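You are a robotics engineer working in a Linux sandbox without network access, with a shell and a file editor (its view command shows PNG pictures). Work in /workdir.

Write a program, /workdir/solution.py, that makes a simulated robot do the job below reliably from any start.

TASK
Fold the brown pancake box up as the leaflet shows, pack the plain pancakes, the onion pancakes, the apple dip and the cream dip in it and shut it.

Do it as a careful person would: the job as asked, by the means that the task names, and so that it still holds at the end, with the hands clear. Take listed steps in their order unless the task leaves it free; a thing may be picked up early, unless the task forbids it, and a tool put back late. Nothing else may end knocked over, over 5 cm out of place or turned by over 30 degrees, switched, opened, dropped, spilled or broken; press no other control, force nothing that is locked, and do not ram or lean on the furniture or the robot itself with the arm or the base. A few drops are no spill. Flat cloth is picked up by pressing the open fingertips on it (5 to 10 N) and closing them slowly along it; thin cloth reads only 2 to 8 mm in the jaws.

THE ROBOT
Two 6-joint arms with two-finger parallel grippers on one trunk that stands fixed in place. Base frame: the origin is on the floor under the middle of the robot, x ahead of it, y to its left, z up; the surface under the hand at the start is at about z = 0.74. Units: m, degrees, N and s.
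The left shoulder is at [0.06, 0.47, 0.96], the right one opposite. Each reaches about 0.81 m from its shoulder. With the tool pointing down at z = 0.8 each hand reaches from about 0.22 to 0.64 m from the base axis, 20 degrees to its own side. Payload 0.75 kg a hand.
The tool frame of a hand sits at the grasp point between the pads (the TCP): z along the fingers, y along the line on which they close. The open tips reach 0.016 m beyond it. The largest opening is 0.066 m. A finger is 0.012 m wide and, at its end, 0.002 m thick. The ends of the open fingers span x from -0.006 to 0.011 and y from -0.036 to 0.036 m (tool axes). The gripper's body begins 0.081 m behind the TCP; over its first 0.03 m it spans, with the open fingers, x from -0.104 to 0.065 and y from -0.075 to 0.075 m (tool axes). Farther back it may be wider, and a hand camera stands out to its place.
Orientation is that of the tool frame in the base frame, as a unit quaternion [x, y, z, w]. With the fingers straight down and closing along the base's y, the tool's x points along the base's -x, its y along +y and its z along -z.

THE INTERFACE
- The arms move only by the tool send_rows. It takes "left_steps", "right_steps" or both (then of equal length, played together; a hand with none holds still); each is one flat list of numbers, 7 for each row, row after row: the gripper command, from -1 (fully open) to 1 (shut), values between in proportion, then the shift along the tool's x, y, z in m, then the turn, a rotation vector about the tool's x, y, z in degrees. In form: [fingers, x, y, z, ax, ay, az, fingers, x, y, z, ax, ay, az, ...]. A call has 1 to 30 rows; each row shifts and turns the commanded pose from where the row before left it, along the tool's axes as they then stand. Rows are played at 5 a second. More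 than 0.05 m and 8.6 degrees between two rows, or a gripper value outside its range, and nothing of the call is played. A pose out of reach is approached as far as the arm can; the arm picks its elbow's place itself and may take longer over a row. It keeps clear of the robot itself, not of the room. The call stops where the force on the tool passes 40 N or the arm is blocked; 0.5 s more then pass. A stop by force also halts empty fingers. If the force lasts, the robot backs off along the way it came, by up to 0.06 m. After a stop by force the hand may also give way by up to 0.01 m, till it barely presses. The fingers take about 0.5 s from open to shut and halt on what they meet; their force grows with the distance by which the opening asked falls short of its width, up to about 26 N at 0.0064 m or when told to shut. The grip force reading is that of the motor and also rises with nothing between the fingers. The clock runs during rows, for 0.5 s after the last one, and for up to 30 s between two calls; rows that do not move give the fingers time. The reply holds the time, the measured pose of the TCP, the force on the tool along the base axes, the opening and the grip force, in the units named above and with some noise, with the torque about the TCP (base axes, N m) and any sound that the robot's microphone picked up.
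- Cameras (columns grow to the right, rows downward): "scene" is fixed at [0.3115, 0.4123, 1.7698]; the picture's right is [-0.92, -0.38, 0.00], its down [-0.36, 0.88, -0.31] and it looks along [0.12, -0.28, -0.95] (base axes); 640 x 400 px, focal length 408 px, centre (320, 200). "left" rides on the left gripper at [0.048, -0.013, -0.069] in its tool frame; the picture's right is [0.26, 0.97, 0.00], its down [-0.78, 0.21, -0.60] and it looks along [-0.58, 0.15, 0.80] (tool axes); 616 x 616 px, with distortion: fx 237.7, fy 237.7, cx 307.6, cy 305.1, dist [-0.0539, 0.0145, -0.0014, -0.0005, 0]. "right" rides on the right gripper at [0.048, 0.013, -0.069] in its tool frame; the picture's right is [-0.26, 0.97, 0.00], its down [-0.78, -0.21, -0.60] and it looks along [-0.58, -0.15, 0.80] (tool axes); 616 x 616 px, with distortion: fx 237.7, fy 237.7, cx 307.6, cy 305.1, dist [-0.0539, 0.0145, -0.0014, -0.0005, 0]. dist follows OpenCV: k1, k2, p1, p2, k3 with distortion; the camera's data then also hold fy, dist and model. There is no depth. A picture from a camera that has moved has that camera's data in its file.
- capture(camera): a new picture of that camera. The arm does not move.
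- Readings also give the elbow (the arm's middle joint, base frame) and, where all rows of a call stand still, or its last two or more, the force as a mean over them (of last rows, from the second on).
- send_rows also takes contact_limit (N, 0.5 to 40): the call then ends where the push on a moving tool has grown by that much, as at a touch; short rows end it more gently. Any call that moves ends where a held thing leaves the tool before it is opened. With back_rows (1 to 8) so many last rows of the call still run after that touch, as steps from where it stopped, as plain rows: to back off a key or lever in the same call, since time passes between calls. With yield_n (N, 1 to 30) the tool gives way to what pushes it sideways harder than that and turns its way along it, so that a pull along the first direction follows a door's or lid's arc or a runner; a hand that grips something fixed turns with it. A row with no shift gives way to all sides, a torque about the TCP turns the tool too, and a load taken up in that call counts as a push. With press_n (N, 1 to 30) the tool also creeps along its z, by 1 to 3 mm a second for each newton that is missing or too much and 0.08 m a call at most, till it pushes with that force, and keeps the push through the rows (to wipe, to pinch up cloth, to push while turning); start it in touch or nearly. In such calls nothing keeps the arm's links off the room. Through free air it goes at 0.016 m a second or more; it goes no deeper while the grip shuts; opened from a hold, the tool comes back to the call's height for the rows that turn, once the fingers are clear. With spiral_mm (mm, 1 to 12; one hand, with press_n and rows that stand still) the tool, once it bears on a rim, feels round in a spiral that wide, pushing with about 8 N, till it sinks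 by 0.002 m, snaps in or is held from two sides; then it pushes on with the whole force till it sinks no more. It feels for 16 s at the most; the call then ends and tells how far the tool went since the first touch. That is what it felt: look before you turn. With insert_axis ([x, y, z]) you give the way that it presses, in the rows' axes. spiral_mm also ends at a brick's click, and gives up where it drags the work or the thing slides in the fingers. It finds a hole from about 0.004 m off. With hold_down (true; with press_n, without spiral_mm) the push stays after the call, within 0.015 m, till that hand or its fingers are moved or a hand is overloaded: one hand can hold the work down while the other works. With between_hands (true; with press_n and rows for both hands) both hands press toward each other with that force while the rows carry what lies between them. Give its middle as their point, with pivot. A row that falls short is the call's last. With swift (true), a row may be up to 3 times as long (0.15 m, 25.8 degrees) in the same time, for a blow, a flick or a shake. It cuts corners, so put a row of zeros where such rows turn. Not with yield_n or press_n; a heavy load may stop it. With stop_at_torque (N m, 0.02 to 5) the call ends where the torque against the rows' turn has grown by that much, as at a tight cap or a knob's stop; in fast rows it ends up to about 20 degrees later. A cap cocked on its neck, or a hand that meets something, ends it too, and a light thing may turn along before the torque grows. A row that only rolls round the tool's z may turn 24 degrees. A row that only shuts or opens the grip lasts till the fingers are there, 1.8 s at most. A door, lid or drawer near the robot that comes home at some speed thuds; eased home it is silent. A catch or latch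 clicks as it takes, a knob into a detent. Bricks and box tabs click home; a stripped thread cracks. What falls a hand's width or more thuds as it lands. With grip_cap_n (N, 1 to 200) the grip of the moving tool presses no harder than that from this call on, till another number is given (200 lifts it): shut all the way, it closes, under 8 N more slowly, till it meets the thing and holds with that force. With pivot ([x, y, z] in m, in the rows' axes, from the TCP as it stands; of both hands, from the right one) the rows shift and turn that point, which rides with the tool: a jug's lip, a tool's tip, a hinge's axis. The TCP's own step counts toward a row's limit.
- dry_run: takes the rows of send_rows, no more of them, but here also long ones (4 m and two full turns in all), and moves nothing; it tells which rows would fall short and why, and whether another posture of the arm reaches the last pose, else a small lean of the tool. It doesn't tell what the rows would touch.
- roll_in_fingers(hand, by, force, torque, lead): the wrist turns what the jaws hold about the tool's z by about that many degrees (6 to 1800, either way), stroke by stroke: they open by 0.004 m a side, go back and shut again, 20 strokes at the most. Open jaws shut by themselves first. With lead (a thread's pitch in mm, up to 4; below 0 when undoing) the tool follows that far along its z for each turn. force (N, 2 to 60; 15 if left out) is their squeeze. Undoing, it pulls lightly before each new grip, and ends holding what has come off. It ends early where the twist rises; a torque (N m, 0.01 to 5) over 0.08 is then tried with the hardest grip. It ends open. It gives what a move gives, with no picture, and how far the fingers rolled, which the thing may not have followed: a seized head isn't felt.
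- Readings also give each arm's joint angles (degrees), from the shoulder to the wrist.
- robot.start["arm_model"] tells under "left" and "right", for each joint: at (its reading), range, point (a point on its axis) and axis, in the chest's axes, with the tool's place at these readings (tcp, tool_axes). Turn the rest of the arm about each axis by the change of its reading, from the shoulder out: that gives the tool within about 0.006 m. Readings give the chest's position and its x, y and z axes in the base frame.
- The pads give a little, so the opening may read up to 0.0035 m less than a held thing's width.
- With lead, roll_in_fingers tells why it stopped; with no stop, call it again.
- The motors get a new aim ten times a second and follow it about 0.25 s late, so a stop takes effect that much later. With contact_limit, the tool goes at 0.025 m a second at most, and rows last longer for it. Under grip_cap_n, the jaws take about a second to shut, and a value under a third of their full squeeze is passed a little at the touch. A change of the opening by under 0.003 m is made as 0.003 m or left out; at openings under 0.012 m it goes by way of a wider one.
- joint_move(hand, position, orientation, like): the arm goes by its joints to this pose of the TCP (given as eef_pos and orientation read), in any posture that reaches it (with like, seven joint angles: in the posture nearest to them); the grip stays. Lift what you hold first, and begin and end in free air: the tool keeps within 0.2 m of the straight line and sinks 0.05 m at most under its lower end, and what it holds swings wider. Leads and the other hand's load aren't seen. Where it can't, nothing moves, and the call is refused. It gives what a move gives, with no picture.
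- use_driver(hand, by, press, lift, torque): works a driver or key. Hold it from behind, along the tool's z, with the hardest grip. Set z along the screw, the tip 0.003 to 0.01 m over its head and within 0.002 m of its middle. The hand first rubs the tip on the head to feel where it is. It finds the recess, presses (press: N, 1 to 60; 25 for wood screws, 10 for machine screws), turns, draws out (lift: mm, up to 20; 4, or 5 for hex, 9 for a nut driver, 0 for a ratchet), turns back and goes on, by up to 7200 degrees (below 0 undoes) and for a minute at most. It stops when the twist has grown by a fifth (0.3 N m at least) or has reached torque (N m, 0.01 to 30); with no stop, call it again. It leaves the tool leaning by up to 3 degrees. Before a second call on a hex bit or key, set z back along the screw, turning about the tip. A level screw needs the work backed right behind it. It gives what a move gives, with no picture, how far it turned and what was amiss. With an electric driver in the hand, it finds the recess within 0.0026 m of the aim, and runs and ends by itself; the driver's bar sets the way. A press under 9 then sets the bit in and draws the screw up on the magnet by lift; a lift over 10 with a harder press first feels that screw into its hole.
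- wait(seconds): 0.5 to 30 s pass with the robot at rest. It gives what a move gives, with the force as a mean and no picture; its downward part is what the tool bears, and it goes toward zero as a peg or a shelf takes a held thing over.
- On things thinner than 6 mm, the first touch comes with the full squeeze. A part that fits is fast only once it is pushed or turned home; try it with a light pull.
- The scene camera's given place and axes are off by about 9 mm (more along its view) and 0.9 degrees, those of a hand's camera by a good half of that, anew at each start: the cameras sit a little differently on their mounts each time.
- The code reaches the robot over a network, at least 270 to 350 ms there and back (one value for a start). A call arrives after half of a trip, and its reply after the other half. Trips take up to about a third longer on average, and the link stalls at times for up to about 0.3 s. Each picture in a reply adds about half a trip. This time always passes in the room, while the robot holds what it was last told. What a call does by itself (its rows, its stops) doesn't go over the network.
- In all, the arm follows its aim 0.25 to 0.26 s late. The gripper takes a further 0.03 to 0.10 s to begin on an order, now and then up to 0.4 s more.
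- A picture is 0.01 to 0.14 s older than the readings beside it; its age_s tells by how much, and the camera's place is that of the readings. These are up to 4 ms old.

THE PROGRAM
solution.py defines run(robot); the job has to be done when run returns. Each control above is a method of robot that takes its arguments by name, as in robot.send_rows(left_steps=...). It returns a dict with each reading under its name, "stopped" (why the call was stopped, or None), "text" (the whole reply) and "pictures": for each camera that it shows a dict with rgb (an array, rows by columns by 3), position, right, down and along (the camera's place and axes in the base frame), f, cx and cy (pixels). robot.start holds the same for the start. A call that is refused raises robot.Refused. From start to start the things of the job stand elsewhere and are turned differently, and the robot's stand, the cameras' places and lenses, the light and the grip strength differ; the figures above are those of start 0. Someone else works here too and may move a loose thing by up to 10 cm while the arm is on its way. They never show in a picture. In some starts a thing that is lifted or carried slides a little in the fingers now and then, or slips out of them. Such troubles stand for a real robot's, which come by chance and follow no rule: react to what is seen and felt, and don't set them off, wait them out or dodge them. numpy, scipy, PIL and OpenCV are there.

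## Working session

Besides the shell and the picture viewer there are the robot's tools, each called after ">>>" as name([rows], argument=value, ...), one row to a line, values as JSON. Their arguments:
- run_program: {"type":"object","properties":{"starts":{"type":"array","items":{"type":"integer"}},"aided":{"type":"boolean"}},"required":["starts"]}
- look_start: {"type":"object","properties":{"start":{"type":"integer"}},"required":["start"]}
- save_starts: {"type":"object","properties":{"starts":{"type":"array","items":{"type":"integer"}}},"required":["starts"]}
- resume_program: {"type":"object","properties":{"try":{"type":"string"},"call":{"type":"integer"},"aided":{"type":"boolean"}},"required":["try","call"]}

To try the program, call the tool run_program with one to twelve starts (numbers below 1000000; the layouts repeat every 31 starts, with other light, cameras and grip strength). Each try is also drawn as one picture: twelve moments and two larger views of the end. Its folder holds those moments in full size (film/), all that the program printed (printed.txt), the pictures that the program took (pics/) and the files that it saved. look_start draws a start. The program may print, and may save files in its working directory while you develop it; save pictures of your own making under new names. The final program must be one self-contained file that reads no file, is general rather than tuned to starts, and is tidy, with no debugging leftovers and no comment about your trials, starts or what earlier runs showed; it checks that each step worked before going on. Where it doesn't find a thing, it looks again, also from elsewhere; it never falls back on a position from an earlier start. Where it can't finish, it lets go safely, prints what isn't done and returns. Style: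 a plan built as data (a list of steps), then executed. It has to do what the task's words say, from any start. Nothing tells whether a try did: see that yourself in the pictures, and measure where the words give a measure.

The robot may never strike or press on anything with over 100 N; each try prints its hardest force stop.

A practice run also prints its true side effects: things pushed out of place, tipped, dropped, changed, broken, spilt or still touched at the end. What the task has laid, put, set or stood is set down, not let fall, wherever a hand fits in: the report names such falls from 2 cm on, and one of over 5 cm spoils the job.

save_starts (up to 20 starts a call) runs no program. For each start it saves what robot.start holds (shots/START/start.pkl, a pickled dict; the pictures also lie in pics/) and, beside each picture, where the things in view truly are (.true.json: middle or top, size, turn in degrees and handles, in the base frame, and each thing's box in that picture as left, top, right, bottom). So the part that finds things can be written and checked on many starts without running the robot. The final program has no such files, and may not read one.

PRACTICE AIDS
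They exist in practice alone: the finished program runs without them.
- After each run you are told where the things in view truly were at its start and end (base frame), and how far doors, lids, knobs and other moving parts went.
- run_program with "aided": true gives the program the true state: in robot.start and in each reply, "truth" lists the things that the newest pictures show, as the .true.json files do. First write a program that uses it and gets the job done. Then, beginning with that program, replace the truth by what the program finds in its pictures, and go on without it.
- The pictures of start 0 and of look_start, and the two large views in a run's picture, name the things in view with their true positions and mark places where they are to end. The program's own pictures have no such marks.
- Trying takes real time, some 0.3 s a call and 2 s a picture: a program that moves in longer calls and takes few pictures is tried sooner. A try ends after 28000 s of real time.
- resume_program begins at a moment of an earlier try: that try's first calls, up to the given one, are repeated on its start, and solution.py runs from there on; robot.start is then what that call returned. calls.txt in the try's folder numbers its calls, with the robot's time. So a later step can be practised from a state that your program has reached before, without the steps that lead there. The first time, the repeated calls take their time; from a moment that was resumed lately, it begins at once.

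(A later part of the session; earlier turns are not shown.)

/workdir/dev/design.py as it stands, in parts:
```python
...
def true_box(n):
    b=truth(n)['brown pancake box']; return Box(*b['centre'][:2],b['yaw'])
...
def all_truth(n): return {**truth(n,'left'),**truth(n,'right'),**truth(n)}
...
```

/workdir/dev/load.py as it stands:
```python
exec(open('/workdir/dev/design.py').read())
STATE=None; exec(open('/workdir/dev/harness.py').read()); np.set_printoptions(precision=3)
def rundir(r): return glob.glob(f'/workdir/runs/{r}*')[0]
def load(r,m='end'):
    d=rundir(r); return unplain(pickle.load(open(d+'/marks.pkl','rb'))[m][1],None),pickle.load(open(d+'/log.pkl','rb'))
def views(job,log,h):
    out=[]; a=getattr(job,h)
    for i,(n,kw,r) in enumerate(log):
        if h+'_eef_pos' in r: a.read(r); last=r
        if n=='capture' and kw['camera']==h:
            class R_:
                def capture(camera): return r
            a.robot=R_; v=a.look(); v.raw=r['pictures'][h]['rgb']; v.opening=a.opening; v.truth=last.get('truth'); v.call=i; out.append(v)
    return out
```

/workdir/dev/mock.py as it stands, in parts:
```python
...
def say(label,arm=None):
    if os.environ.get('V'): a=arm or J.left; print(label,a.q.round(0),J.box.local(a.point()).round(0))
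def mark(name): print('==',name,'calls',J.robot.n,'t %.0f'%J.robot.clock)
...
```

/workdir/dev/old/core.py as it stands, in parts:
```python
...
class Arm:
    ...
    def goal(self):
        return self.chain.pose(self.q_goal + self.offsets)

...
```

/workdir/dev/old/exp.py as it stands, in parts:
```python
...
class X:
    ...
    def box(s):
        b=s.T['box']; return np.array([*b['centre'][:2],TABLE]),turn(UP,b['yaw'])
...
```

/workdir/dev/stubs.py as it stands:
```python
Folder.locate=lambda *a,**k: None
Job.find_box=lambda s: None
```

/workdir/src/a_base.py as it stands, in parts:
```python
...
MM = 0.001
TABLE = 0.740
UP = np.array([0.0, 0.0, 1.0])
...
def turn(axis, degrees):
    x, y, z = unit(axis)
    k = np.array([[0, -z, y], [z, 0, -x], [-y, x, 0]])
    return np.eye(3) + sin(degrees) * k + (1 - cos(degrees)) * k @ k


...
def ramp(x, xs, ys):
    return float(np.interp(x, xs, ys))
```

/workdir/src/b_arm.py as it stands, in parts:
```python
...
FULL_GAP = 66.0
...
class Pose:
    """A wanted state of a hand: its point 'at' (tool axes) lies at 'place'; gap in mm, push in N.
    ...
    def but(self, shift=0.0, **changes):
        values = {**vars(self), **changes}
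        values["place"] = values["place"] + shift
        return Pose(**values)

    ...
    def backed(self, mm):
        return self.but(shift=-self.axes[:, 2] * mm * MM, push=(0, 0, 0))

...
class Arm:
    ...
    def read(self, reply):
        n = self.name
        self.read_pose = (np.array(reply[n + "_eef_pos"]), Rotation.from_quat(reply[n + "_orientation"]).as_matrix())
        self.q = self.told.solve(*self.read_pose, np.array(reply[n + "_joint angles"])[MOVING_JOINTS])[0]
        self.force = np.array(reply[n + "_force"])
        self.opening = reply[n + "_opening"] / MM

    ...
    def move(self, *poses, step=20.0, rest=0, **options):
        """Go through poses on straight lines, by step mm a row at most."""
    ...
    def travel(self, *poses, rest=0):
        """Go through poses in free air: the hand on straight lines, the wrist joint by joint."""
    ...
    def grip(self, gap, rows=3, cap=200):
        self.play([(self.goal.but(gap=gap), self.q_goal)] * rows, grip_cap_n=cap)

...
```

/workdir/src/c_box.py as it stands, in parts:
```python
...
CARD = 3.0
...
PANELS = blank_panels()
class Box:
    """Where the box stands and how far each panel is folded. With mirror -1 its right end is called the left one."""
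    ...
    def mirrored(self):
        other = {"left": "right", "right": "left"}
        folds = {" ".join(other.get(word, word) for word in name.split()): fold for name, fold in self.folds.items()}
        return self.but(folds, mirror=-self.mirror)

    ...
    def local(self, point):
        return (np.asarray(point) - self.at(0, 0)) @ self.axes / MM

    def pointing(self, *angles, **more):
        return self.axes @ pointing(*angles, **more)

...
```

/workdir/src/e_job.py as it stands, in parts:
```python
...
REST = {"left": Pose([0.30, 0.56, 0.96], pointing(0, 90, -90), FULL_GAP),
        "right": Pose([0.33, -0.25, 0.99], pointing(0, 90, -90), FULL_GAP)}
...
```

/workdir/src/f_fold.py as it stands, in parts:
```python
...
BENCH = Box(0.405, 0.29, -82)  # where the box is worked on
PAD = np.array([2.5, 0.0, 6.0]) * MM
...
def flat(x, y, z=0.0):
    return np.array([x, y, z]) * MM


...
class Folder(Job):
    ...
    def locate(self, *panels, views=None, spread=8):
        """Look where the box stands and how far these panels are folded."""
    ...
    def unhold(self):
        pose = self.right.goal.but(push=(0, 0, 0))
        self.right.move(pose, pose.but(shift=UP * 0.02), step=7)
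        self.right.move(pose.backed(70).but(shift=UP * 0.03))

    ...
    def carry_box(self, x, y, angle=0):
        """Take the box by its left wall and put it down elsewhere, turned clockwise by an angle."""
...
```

View /tmp/tr.png

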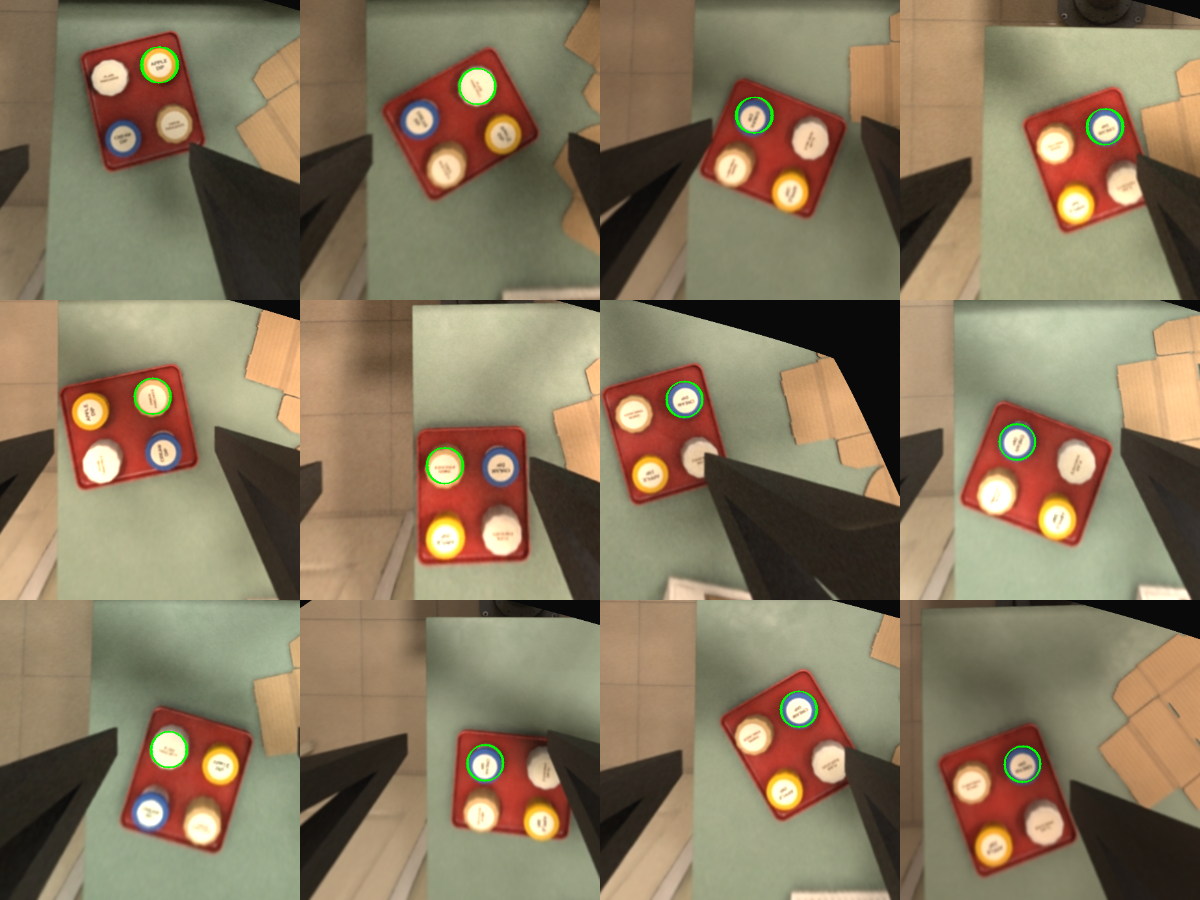

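```bash
cd /workdir; cat > src/g_pack.py <<'E'


# ---------------------------------------------------------------- packing

HANDOVER = np.array([0.315, 0.105, TABLE])  # where the right hand leaves a tub for the left one
PLACES = {"plain pancakes": (-38, 35), "onion pancakes": (38, 35), "apple dip": (-38, -29), "cream dip": (38, -29)}
SOFT_GRIP = 4


def tub_grasp(foot, axes, gap=FULL_GAP):
    return Pose(foot + UP * 0.016, axes, gap, PAD)


class Packer(Folder):
    def pick(self, arm, name, foot, axes):
        arm.travel(tub_grasp(foot, axes).backed(90), rest=2)
        foot = self.spot_tub(arm, name, foot)
        grasp = tub_grasp(foot, axes)
        arm.move(grasp.backed(40), step=14)
        arm.move(grasp, step=6, rest=1)
        say("around", arm)
        arm.grip(0, rows=5, cap=SOFT_GRIP)
        say("gripped", arm)

    def put(self, arm, foot, axes, height):
        grasp = tub_grasp(foot, axes, 0)
        up = arm.goal.but(shift=UP * (TABLE + (height + 16) * MM - arm.goal.place[2]))
        above = grasp.but(shift=UP * (up.place[2] - grasp.place[2]))
        arm.move(up, step=10)
        arm.move(above, step=18, rest=1)
        say("above", arm)
        arm.look()
        arm.move(grasp.but(shift=UP * 0.006), step=9)
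        arm.move(grasp.but(shift=-UP * 0.001), step=2.5, rest=1)
        say("down", arm)
        arm.grip(64)
        arm.move(arm.goal.backed(90), step=12, rest=1)
        say("off", arm)

    def bring(self, name):
        arm, foot = self.right, self.tubs[name]

        def axes(foot, dip):
            x, y = foot[:2] - arm.chain.points[0, :2]
            return pointing(np.degrees(np.arctan2(y, x)), dip, -90)

        dip = ramp(np.linalg.norm(foot[:2] - arm.chain.points[0, :2]), [0.64, 0.70], [70, 55])
        self.pick(arm, name, foot, axes(foot, dip))
        self.put(arm, HANDOVER, axes(HANDOVER, dip), 42)
        arm.travel(REST["right"])

    def stow(self, name):
        arm, (x, y) = self.left, PLACES[name]
        axes = self.box.pointing(0, 90, 0, 25 * (y > 0))
        self.pick(arm, name, HANDOVER, turn(UP, 40) @ axes)
        self.put(arm, self.box.at(x, y, CARD), axes, 74)
        arm.look()
E
cat > ex/m.py <<'E'
def look(j,*p):
    vs=[]
    for at,ang in [((-150,-10,140),(0,65,90)),((-190,-120,120),(35,48,90))]:
        j.left.travel(Pose(j.box.at(*at),j.box.pointing(*ang),66),rest=1); vs.append(j.left.look())
    j.locate(*p,views=vs); say('looked')
def spot(j,arm,name,foot):
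    arm.look(); t=j.robot.T.get(name)
    if t is None: return foot
    f=np.array([*t['centre'][:2],foot[2]])-np.array([0.0062,-0.0046,0])
    print(name,t['centre'],t['tilt'],f-foot); return f
Packer.spot_tub=spot
def main(j):
    j.unhold(); j.right.travel(REST['right'])
    j.carry_box(BENCH.x,BENCH.y,j.box.yaw-BENCH.yaw); j.box=j.box.mirrored()
    mark('back')
    j.left.move(j.left.goal.but(shift=j.box.axes@flat(-60,-60,60)))
    look(j); mark('seen')
    j.right.travel(Pose([0.40,-0.15,0.94],pointing(30,80,-90),66),rest=2); j.right.look(); j.right.travel(REST['right'])
    j.tubs={k:np.array([*v,0.744])-np.array([0.0062,-0.0046,0]) for k,v in zip(PLACES,[(0.478,-0.209),(0.578,-0.133),(0.483,-0.127),(0.573,-0.215)])}
    for k in PLACES:
        j.bring(k); j.stow(k); t=j.robot.T.get(k)
        if t: print(k,true_box().local(t['centre']),t['tilt'])
        j.left.travel(Pose(j.box.at(-60,-60,150),j.box.pointing(0,90,0),66))
    mark('packed')
E
python3 dev/mock.py ex/m.py 045_start13 side2 2>&1 | cut -c1-200
```

```text
  ! r unhold:146 right wing:8(rail@0/7) LIMIT 5 [46. 65. 46. 60. 48. 90.]
== back calls 12 t 30
== seen calls 18 t 44
  ! l stow:56/put:33  Q5 15
  ! l stow:56/put:34  Q5 14
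  ! l stow:56/put:36 left front ear:2(finger@0/3) left back ear:7(finger@0/3) left outer:5(finger@0/3) left rim:0(finger@0/3) left inner:0(finger@0/3) Q5 14
  ! l stow:56/put:37 left front ear:7(finger@0/9) left outer:5(finger@0/9) left rim:0(finger@0/9) left inner:0(finger@0/9) Q5 15
  ! l stow:56/put:36 right front ear:2(finger@0/3) right back ear:7(finger@0/3) right outer:5(finger@0/3) right rim:0(finger@0/3) right inner:0(finger@0/3)
  ! l stow:56/put:37 right front ear:7(finger@0/9) right outer:5(finger@0/9) right rim:0(finger@0/9) right inner:0(finger@0/9)
  ! l stow:56/put:36 left front ear:6(finger@0/3) left outer:8(finger@0/3) left rim:3(finger@0/3) left inner:2(finger@0/3)
  ! l stow:56/put:37 left rim:6(finger@0/9) left inner:6(finger@0/9)
  ! l stow:56/put:36 right front ear:6(finger@0/3) right outer:8(finger@0/3) right rim:3(finger@0/3) right inner:2(finger@0/3)
  ! l stow:56/put:37 right rim:6(finger@0/9) right inner:6(finger@0/9)
== packed calls 130 t 251
== end calls 130 t 251
```

```bash
cd /workdir
python3 - <<'E'
p='src/g_pack.py'; s=open(p).read()
s=s.replace("HANDOVER = np.array([0.315, 0.105, TABLE])","COUNTER = Box(0.43, 0.21, -82)  # where the box is filled and shut\nHANDOVER = np.array([0.30, 0.115, TABLE])")
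s=s.replace("(-38, 35)","(-35, 35)").replace("(38, 35)","(35, 35)").replace("(-38, -29)","(-35, -29)").replace("(38, -29)","(35, -29)")
s=s.replace("foot + UP * 0.016","foot + UP * 0.018").replace("(height + 16)","(height + 18)")
s=s.replace("def put(self, arm, foot, axes, height):","def put(self, arm, foot, axes, height, *via):")
s=s.replace("arm.move(above, step=18, rest=1)","arm.move(*[above.but(shift=shift) for shift in via], above, step=18, rest=1)")
s=s.replace("arm.grip(64)","arm.grip(61.5)").replace("axes(HANDOVER, dip), 42)","axes(HANDOVER, dip), 42, flat(0, -120))").replace("turn(UP, 40)","turn(UP, 60)")
open(p,'w').write(s)
p='ex/m.py'; s=open(p).read()
s=s.replace("BENCH","COUNTER")
open(p,'w').write(s)
E
cat > /tmp/m2.py <<'E'
Packer.spot_tub=lambda j,arm,name,foot: foot
def main(j):
    T=all_truth(n); j.box=COUNTER.but({k:90 for k in PANELS if not any(w in k for w in ('lid','tuck','wing','floor'))})
    j.tubs={k:np.array([*T[k]['centre'][:2],.744]) for k in NAMES}
    for k in NAMES: j.bring(k)
E
python3 dev/mock.py ex/m.py 045_start13 side2 2>&1 | cut -c1-200; python3 dev/mock.py /tmp/m2.py $(seq 0 19) 2>&1 | grep -v "== end" | cut -c1-150 | awk '/^start/{s=$0;next}{print s": "$0}' | head -40
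```

```text
  ! r unhold:146 right wing:8(rail@0/7) LIMIT 5 [46. 65. 46. 60. 48. 90.]
== back calls 12 t 30
== seen calls 18 t 44
  ! l stow:57/put:37 left front ear:6(finger@0/3) left rim:3(finger@0/3) left inner:2(finger@0/3)
  ! l stow:57/put:38 left rim:4(finger@0/9) left inner:3(finger@0/9)
  ! l stow:57/put:37 right front ear:6(finger@0/3) right rim:3(finger@0/3) right inner:2(finger@0/3)
  ! l stow:57/put:38 right rim:4(finger@0/9) right inner:3(finger@0/9)
  ! l stow:57/put:37 left rim:7(finger@0/3) left inner:6(finger@0/3)
  ! l stow:57/put:37 right rim:7(finger@0/3) right inner:6(finger@0/3)
== packed calls 130 t 253
== end calls 130 t 253
start 0:   ! r bring:49/pick:20  Q5 14
start 0:   ! r bring:49/pick:21  Q5 8
start 0:   ! r bring:49/pick:23  Q5 8
start 0:   ! r bring:50/put:30  Q5 9
start 0:   ! r bring:50/put:31  Q5 16
start 0:   ! r bring:49/pick:20  Q5 19
start 0:   ! r bring:49/pick:21  Q5 14
start 0:   ! r bring:49/pick:23  Q5 14
start 0:   ! r bring:50/put:30  Q5 15
start 0:   ! r bring:49/pick:21  Q5 18
start 0:   ! r bring:49/pick:23  Q5 18
start 0:   ! r bring:50/put:30  Q5 19
start 1:   ! r bring:49/pick:21  Q5 16
start 1:   ! r bring:49/pick:23  Q5 16
start 1:   ! r bring:50/put:30  Q5 17
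start 2:   ! r bring:49/pick:21  Q5 19
start 2:   ! r bring:49/pick:23  Q5 19
start 4:   ! r bring:49/pick:21  Q5 18
start 4:   ! r bring:49/pick:23  Q5 18
start 4:   ! r bring:50/put:30  Q5 19
start 4:   ! r bring:49/pick:20  Q5 17
start 4:   ! r bring:49/pick:21  Q5 12
start 4:   ! r bring:49/pick:23  Q5 12
start 4:   ! r bring:50/put:30  Q5 13
start 4:   ! r bring:50/put:31  Q5 19
start 6:   ! r bring:49/pick:20  Q5 14
start 6:   ! r bring:49/pick:21  Q5 8
start 6:   ! r bring:49/pick:23  Q5 8
start 6:   ! r bring:50/put:30  Q5 10
start 6:   ! r bring:50/put:31  Q5 16
start 6:   ! r bring:49/pick:21  Q5 20
start 6:   ! r bring:49/pick:23  Q5 20
start 6:   ! r bring:49/pick:20  Q5 16
start 6:   ! r bring:49/pick:21  Q5 10
start 6:   ! r bring:49/pick:23  Q5 10
start 6:   ! r bring:50/put:30  Q5 12
start 6:   ! r bring:50/put:31  Q5 18
start 7:   ! r bring:49/pick:21  Q5 17
start 7:   ! r bring:49/pick:23  Q5 17
start 7:   ! r bring:50/put:30  Q5 19
```

```bash
cd /workdir && wc -l src/*.py && cat mk.py
```

```text
   79 src/a_base.py
  267 src/b_arm.py
  109 src/c_box.py
  168 src/d_see.py
   28 src/d_tubs.py
   52 src/e_job.py
  294 src/f_fold.py
   58 src/g_pack.py
 1055 total
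#!/usr/bin/env python3
# mk.py exp.py [run mark]
import sys,glob,pickle,base64,zlib,py_compile
src=''.join(open(f).read() for f in sorted(glob.glob('/workdir/src/[a-y]_*.py')))
state=None
if len(sys.argv)>2:
    d=glob.glob(f'/workdir/runs/{sys.argv[2]}*')[0]; m=pickle.load(open(d+'/marks.pkl','rb'))[sys.argv[3]]
    state=base64.b64encode(zlib.compress(pickle.dumps(m))).decode(); print('resume',d.split('/')[-1],'call',m[0])
open('/workdir/solution.py','w').write(src+f'STATE={state!r}\n'+open('/workdir/dev/harness.py').read()+open(sys.argv[1]).read())
py_compile.compile('/workdir/solution.py',doraise=True)
```

```bash
cd /workdir && cat src/a_base.py src/b_arm.py src/c_box.py
```

```text
import copy
import re

import cv2
import numpy as np
from scipy.ndimage import map_coordinates
from scipy.optimize import least_squares
from scipy.spatial.transform import Rotation

MM = 0.001
TABLE = 0.740
UP = np.array([0.0, 0.0, 1.0])
HANDS = ("left", "right")


class Trouble(Exception):
    """A step could not be done."""


# ---------------------------------------------------------------- geometry

def unit(v):
    v = np.asarray(v, float)
    return v / np.linalg.norm(v)


def cos(degrees):
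    return np.cos(np.radians(degrees))


def sin(degrees):
    return np.sin(np.radians(degrees))


def turn(axis, degrees):
    x, y, z = unit(axis)
    k = np.array([[0, -z, y], [z, 0, -x], [-y, x, 0]])
    return np.eye(3) + sin(degrees) * k + (1 - cos(degrees)) * k @ k


def rotvec(R):
    return Rotation.from_matrix(R).as_rotvec(degrees=True)


def from_rotvec(v):
    return Rotation.from_rotvec(v, degrees=True).as_matrix()


def orthonormal(M):
    u, _, v = np.linalg.svd(M)
    return u @ v


def frame(z, y):
    """Tool axes with the fingers along z, closing as nearly as possible along y."""
    z = unit(z)
    y = unit(np.asarray(y, float) - z * np.dot(y, z))
    return np.column_stack([np.cross(y, z), y, z])


def heading(azimuth, dip=0.0):
    return np.array([cos(azimuth) * cos(dip), sin(azimuth) * cos(dip), -sin(dip)])


def pointing(azimuth, dip, roll=0.0, lean=0.0):
    """Tool axes for fingers pointing this way. Unrolled, they close in the upright plane, the +y finger on top;
    lean swings them about the line on which they close."""
    return frame(heading(azimuth, dip), heading(azimuth, dip - 90)) @ turn([0, 1, 0], lean) @ turn(UP, roll)


def sweep(first, last, step):
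    """Values from first to last, both included, no more than step apart."""
    return np.linspace(first, last, int(np.ceil(abs(last - first) / step)) + 1)


def ramp(x, xs, ys):
    return float(np.interp(x, xs, ys))


# ---------------------------------------------------------------- the arms

MOVING_JOINTS = [0, 1, 3, 4, 5, 6]
JOINT_GIVE = np.array([0.7, 0.21, 0.15, 1.0, 0.35, 0.8])  # degrees per N m
FULL_GAP = 66.0
TIP = np.array([2.5, 0.0, 16.0]) * MM
PALM = np.array([0.0, 0.0, -50.0]) * MM


def fingertip(side, gap):
    """The end of the +y (1) or -y (-1) finger's pad, in tool axes."""
    return TIP + [0, side * gap / 2 * MM, 0]


class Pose:
    """A wanted state of a hand: its point 'at' (tool axes) lies at 'place'; gap in mm, push in N.
    Mirrored axes give the mirror image of a pose, in which the fingers change places."""

    def __init__(self, place, axes, gap, at=TIP, push=(0, 0, 0)):
        swap = np.array([1, np.sign(np.linalg.det(axes)), 1])
        self.place, self.axes, self.gap = np.array(place, float), axes * swap, gap
        self.at, self.push = at * swap, np.array(push, float)

    @property
    def tcp(self):
        return self.place - self.axes @ self.at

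    def but(self, shift=0.0, **changes):
        values = {**vars(self), **changes}
        values["place"] = values["place"] + shift
        return Pose(**values)

    def swung(self, centre, R):
        return self.but(place=centre + R @ (self.place - centre), axes=R @ self.axes)

    def backed(self, mm):
        return self.but(shift=-self.axes[:, 2] * mm * MM, push=(0, 0, 0))

    def toward(self, other, step, degrees=6.0):
        """Poses on the straight way to another, this one left out."""
        start = self.tcp + self.axes @ other.at
        swing = rotvec(other.axes @ self.axes.T)
        n = max(1, int(np.ceil(max(np.linalg.norm(other.place - start) / (step * MM), np.linalg.norm(swing) / degrees,
                                   np.linalg.norm(other.push - self.push) / 5) - 1e-6)))
        return [Pose(start + (other.place - start) * k, from_rotvec(swing * k) @ self.axes,
                     self.gap + (other.gap - self.gap) * k, other.at, self.push + (other.push - self.push) * k)
                for k in np.arange(1, n + 1) / n]


class Chain:
    """Kinematics of one arm."""

    def __init__(self, model, chest):
        self.at = np.array(model["at"])[MOVING_JOINTS]
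        self.points = np.array(model["point"])[MOVING_JOINTS] + chest
        self.axes = np.array([unit(a) for a in np.array(model["axis"])[MOVING_JOINTS]])
        self.limits = np.array(model["range"])[MOVING_JOINTS]
        self.tcp = np.array(model["tcp"]) + chest
        self.tool = orthonormal(np.array(model["tool_axes"]).T)

    def corrected(self, offsets, shift):
        """The same arm with its joints truly so many degrees beyond their readings and its foot shifted."""
        other = copy.copy(self)
        other.at, other.points, other.tcp = self.at - offsets, self.points + shift, self.tcp + shift
        return other

    def links(self, q):
        """The TCP's place and axes, and each joint's place and axis."""
        R, t = np.eye(3), np.zeros(3)
        points, axes = np.zeros((6, 3)), np.zeros((6, 3))
        for i in range(6):
            points[i], axes[i] = R @ self.points[i] + t, R @ self.axes[i]
            R = R @ turn(self.axes[i], q[i] - self.at[i])
            t = points[i] - R @ self.points[i]
        return R @ self.tcp + t, R @ self.tool, points, axes

    def pose(self, q):
        return self.links(q)[:2]

    def solve(self, p, R, q):
        """Joint angles for a pose, starting from q, and by how much they miss it."""
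        q = np.array(q, float)
        for _ in range(40):
            here, axes_now, points, axes = self.links(q)
            miss = np.r_[p - here, 0.2 * np.radians(rotvec(R @ axes_now.T))]
            if np.linalg.norm(miss) < 1e-5:
                break
            J = np.hstack([np.cross(axes, here - points), 0.2 * axes]).T
            step = np.degrees(np.linalg.solve(J.T @ J + 1e-6 * np.eye(6), J.T @ miss))
            q = np.clip(q + step * min(1, 20 / np.abs(step).max()), *self.limits.T)
        return q, np.linalg.norm(miss)

    def placed(self, q, at, place):
        """These joint angles, with shoulder and elbow changed so that a point of the hand comes to a place."""
        q = np.array(q, float)
        for _ in range(30):
            p, R, points, axes = self.links(q)
            J = np.cross(axes[:3], p + R @ at - points[:3]).T
            step = np.degrees(np.linalg.solve(J.T @ J + 1e-5 * np.eye(3), J.T @ (place - p - R @ at)))
            if np.abs(step).max() < 0.02:
                break
            q[:3] = np.clip(q[:3] + step * min(1, 25 / np.abs(step).max()), *self.limits[:3].T)
        return q

    def posture(self, p, R):
        """Joint angles for a pose with the wrist bent down, and by how much they miss it."""
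        wrist = self.tool.T @ (self.points[4] - self.tcp)
        q = self.placed([0, 10, 90, 0, 0, 0], wrist, p + R @ wrist)
        _, flat, _, axes = self.links(q)
        basis = orthonormal(np.column_stack([axes[3], axes[4], np.cross(axes[3], axes[4])]))
        a, b, c = Rotation.from_matrix(basis.T @ R @ flat.T @ basis).as_euler("XYX", degrees=True)
        q[3:] = (np.array([a, b, c * np.sign(axes[5] @ axes[3])]) + 180) % 360 - 180
        return self.solve(p, R, np.clip(q, *self.limits.T))

    def give(self, q, force):
        """By how much the joints' aims have to lead for the fingertips to push with this force."""
        p, R, points, axes = self.links(q)
        return (np.cross(p + R @ TIP - points, force) * axes).sum(1) * JOINT_GIVE

    def play(self, q):
        """Where each joint's aim has to lie for it to stand at q: middle and half width of its friction band."""
        p, R, points, axes = self.links(q)
        load = np.zeros(6)
        masses = [(6, p + R @ [-0.01, 0, -0.11], 0.9), (4, points[3], 0.7), (2, (points[1] + 2 * points[2]) / 3, 0.8)]
        for n, place, kg in masses:
            load[:n] += (np.cross(place - points[:n], -9.81 * kg * UP) * axes[:n]).sum(1)
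        sag = np.array([0, -0.166, 0.109, 0, 0.024, 0]) + np.array([0, -0.119, -0.152, -0.436, -0.182, 0]) * load
        band = np.array([0.147, 0.141, 0.28, 0.14, 0.19, 0.13]) + np.array([0, 0.075, 0, 0, 0, 0]) * np.abs(load)
        return sag, band


class Arm:
    """One arm: moves through wanted true poses, allowing for joint offsets, sag and friction."""

    def __init__(self, robot, name):
        self.robot, self.name = robot, name
        self.partner, self.unsure, self.clicks = None, False, 0
        self.told = self.chain = Chain(robot.start["arm_model"][name], np.array(robot.start["chest position"]))
        self.read(robot.start)
        self.settle(FULL_GAP)
        (p, R), (place, axes) = self.read_pose, camera_pose(robot.start["pictures"][name])
        self.told_mount = self.mount = (R.T @ (place - p), R.T @ axes)

    def read(self, reply):
        n = self.name
        self.read_pose = (np.array(reply[n + "_eef_pos"]), Rotation.from_quat(reply[n + "_orientation"]).as_matrix())
        self.q = self.told.solve(*self.read_pose, np.array(reply[n + "_joint angles"])[MOVING_JOINTS])[0]
        self.force = np.array(reply[n + "_force"])
        self.opening = reply[n + "_opening"] / MM

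    def settle(self, gap, aim=None):
        """Take the arm's present place as its goal."""
        self.aim = aim or self.read_pose
        self.q_goal, self.drift, self.lead = self.q.copy(), np.zeros(6), np.zeros(6)
        self.goal = Pose(*self.pose, gap, at=np.zeros(3))

    @property
    def pose(self):
        return self.chain.pose(self.q)

    def point(self, at=TIP):
        p, R = self.pose
        return p + R @ at

    @property
    def miss(self):
        """From the goal to where the hand has got to."""
        return self.point(self.goal.at) - self.goal.place

    def look(self):
        picture = self.robot.capture(camera=self.name)["pictures"][self.name]
        place, axes = camera_pose(picture)
        R = axes @ self.told_mount[1].T
        view = View(picture, self.told.solve(place - R @ self.told_mount[0], R, self.q)[0])
        return view.carried(self.chain, self.mount)

    def reached(self, pose, solution):
        if solution[1] > 0.002:
            raise Trouble(f"the {self.name} arm does not reach {np.round(pose.place, 3)}")
        return solution[0]

    def joints(self, pose, near):
        return self.reached(pose, self.chain.solve(pose.tcp, pose.axes, near))

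    def row(self, pose, q):
        lead = self.told.give(q, pose.push)
        self.drift = np.clip(self.drift + (q + lead - self.q_goal - self.lead) / 0.12, -1, 1)
        sag, band = self.told.play(q)
        p, R = self.told.pose(q + lead + sag + band * self.drift)
        old_p, old_R = self.aim
        self.aim, self.q_goal, self.lead, self.goal = (p, R), q, lead, pose
        return [np.clip(1 - 2 * pose.gap / FULL_GAP, -1, 1), *(old_R.T @ (p - old_p)), *rotvec(old_R.T @ R)]

    def play(self, track, **options):
        """Play pairs of a pose and its joint angles, a row each. What leaves the fingers does not end the move."""
        while track:
            steps = [float(x) for pose, q in track[:30] for x in self.row(pose, q)]
            reply = self.robot.send_rows(**{self.name + "_steps": steps}, **options)
            self.read(reply)
            self.clicks += sum(line.count("click") for line in reply["text"].splitlines() if line.startswith("heard"))
            why = reply["stopped"] or ("out of reach" in reply["text"] and "out of reach")
            if not why:
                self.partner.read(reply)
                track = track[30:]
                continue
            row = re.search(r"row (\d+)", why)
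            (pose, q), *later = track[min(int(row[1]) if row else 30, len(track)) - 1:]
            self.halted(pose.gap)
            if reply["stopped"]:
                self.partner.resume()
            if "left the tool" not in why:
                raise Trouble(f"the {self.name} arm was held up: {why}")
            track = [(part, self.joints(part, q)) for part in self.goal.toward(pose, 10)] + later

    def halted(self, gap):
        """A stop has put the aim where the hand then stood; it has sagged from there since."""
        self.settle(gap, self.told.pose(self.q + self.told.play(self.q)[0]))
        self.unsure = True

    def resume(self):
        """The other hand's stop has put this one's aim where it stands: press again if it did."""
        self.aim, self.drift = self.read_pose, np.zeros(6)
        if self.goal.push.any():
            self.play([(self.goal, self.q_goal)] * 2)

    def move(self, *poses, step=20.0, rest=0, **options):
        """Go through poses on straight lines, by step mm a row at most."""
        track = [(self.goal, self.q_goal)]
        for key in poses:
            for pose in track[-1][0].toward(key, step):
                last, q = track[-1]
                parts = np.abs(self.joints(pose, q) - q).max() / 12
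                for part in last.toward(pose, step, 6.0 / parts) if parts > 1 else [pose]:
                    track.append((part, self.joints(part, track[-1][1])))
        self.play(track[1:] + track[-1:] * rest, **options)

    def travel(self, *poses, rest=0):
        """Go through poses in free air: the hand on straight lines, the wrist joint by joint."""
        if self.unsure:
            self.anchor(self.goal, self.q_goal)
        track = [(self.goal, self.q_goal)]
        for key in poses:
            start, end = track[-1][1], self.reached(key, self.chain.posture(key.tcp, key.axes))
            first, last = (p + R @ PALM for p, R in map(self.chain.pose, (start, end)))
            way = [self.chain.placed(start + (end - start) * k, PALM, first + (last - first) * k) for k in np.linspace(0, 1, 17)]
            places, turns = zip(*map(self.chain.pose, way))
            rows = np.cumsum([0] + [max(np.linalg.norm(places[i + 1] - places[i]) / 0.04, np.abs(way[i + 1] - way[i]).max() / 14,
                                        np.linalg.norm(rotvec(turns[i + 1] @ turns[i].T)) / 7, 1e-3) for i in range(16)])
            for row in sweep(0, rows[-1], 1)[1:-1]:
                q = np.array([np.interp(row, rows, angles) for angles in np.transpose(way)])
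                track.append((Pose(*self.chain.pose(q), key.gap, np.zeros(3)), q))
            track.append((key, end))
        self.play(track[1:] + track[-1:] * rest)

    def grip(self, gap, rows=3, cap=200):
        self.play([(self.goal.but(gap=gap), self.q_goal)] * rows, grip_cap_n=cap)

    def anchor(self, pose, q=None):
        """Go to a pose by the robot's own joint move, after which its aim is known exactly."""
        q = self.reached(pose, self.chain.posture(pose.tcp, pose.axes)) if q is None else q
        p, R = self.told.pose(q)
        self.read(self.robot.joint_move(hand=self.name, position=list(p), like=list(np.insert(q, 2, 0)),
                                        orientation=list(Rotation.from_matrix(R).as_quat())))
        self.settle(self.goal.gap, (p, R))
        self.unsure = False


# ---------------------------------------------------------------- the box

# Box axes: x along the long side, y toward the lid, z up; mm, from the middle of the floor, on the table.
CARD = 3.0
WALL_CREASE, EAR_CREASE, SIDE_CREASE, RIM_CREASE, INNER_CREASE = 69.0, 100.0, 103.3, 166.3, 173.2
LID_CREASE, WING_CREASE, TUCK_CREASE = 131.7, 92.5, 266.3
WALL_EDGE, EAR_EDGE, INNER_EDGE, WING_EDGE, TUCK_EDGE = 131.0, 165.2, 235.0, 146.8, 324.0
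SIDES = {"left": -1, "right": 1}


def both_sides(half):
    return half + [(-x, y) for x, y in reversed(half)]


def blank_panels():
    """Each panel's parent, the way from its crease to its far edge, its crease's distance and its flat outline."""
    panels = {
        "floor": (None, None, 0, both_sides([(SIDE_CREASE, -69), (SIDE_CREASE, 69)])),
        "front wall": ("floor", (0, -1), WALL_CREASE,
                       both_sides([(2, -121), (8, -124.5), (11, -131), (100, -131), (100, -69)])),
        "back wall": ("floor", (0, 1), WALL_CREASE, both_sides([(100, 69), (100, LID_CREASE)])),
        "lid": ("back wall", (0, 1), LID_CREASE, both_sides([(92.5, LID_CREASE), (92.5, TUCK_CREASE)])),
        "tuck": ("lid", (0, 1), TUCK_CREASE,
                 both_sides([(88.3, TUCK_CREASE), (88.3, 304), (83.5, 315.5), (75, 322), (65, TUCK_EDGE)])),
    }
    ear = [(100, 71), (162, 71), (165.2, 75), (165.2, 114), (140.5, 126.6), (100, 129.7)]
    inner = [(173.2, 66), (235, 63), (235, 50), (237.7, 47), (237.7, 25), (235, 22)]
    wing = [(92.5, 133), (99, 134.8), (111, 141), (122, 150.5), (134, 167), (146.8, 190), (146.8, 241.3), (92.5, 260.5)]
    for side, s in SIDES.items():
        for name, parent, crease, outline in [
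            ("front ear", "front wall", EAR_CREASE, [(x, -y) for x, y in ear]),
            ("back ear", "back wall", EAR_CREASE, ear),
            ("outer", "floor", SIDE_CREASE, [(103.3, -69), (166.3, -69), (166.3, 69), (103.3, 69)]),
            ("rim", side + " outer", RIM_CREASE, [(166.3, -66), (173.2, -66), (173.2, 66), (166.3, 66)]),
            ("inner", side + " rim", INNER_CREASE, inner + [(x, -y) for x, y in reversed(inner)]),
            ("wing", "lid", WING_CREASE, wing),
        ]:
            panels[f"{side} {name}"] = (parent, (s, 0), crease, [(s * x, y) for x, y in outline])
    return panels


PANELS = blank_panels()


class Box:
    """Where the box stands and how far each panel is folded. With mirror -1 its right end is called the left one."""

    def __init__(self, x, y, yaw, folds=None, mirror=1):
        self.x, self.y, self.yaw, self.mirror = x, y, yaw, mirror
        self.folds = dict(folds or dict.fromkeys(PANELS, 0.0))

    def but(self, folds=(), **changes):
        return Box(**{**vars(self), **changes, "folds": {**self.folds, **dict(folds)}})

    def mirrored(self):
        other = {"left": "right", "right": "left"}
        folds = {" ".join(other.get(word, word) for word in name.split()): fold for name, fold in self.folds.items()}
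        return self.but(folds, mirror=-self.mirror)

    @property
    def axes(self):
        return turn(UP, self.yaw) * [self.mirror, 1, 1]

    def at(self, x, y, z=0.0):
        return np.array([self.x, self.y, TABLE]) + self.axes @ [x, y, z] * MM

    def shifted(self, x, y):
        return self.but(x=self.at(x, y)[0], y=self.at(x, y)[1])

    def local(self, point):
        return (np.asarray(point) - self.at(0, 0)) @ self.axes / MM

    def pointing(self, *angles, **more):
        return self.axes @ pointing(*angles, **more)

    def placing(self, name):
        """The turn and shift that take a panel's flat coordinates, in m, to the base frame."""
        parent, outward, crease, _ = PANELS[name]
        if parent is None:
            return self.axes, self.at(0, 0)
        R, t = self.placing(parent)
        hinge = np.array([*np.multiply(outward, crease), CARD / 2]) * MM
        fold = turn(np.cross([*outward, 0], UP), self.folds[name])
        return R @ fold, t + R @ (hinge - fold @ hinge)

    def on(self, name, x, y, z=CARD / 2):
        R, t = self.placing(name)
        return R @ [x, y, z] * MM + t

    def carry(self, name, pose):
        """A pose given in a panel's flat coordinates, as it lies with the panel folded."""
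        R, t = self.placing(name)
        return pose.but(place=R @ pose.place + t, axes=R @ pose.axes)

    def toward(self, other, step=8.0, degrees=4.0):
        """States on the way to another, this one left out."""
        angles = [other.yaw - self.yaw] + [other.folds[name] - self.folds[name] for name in PANELS]
        n = max(1, int(np.ceil(max(np.hypot(other.x - self.x, other.y - self.y) / (step * MM),
                                   np.abs(angles).max() / degrees))))
        return [Box(self.x + (other.x - self.x) * k, self.y + (other.y - self.y) * k, self.yaw + angles[0] * k,
                    {name: self.folds[name] + angle * k for name, angle in zip(PANELS, angles[1:])}, self.mirror)
                for k in np.arange(1, n + 1) / n]

    def outline(self, name, z=CARD / 2):
        R, t = self.placing(name)
        flat = np.array(PANELS[name][3], float)
        return np.c_[flat, np.full(len(flat), z)] * MM @ R.T + t
```

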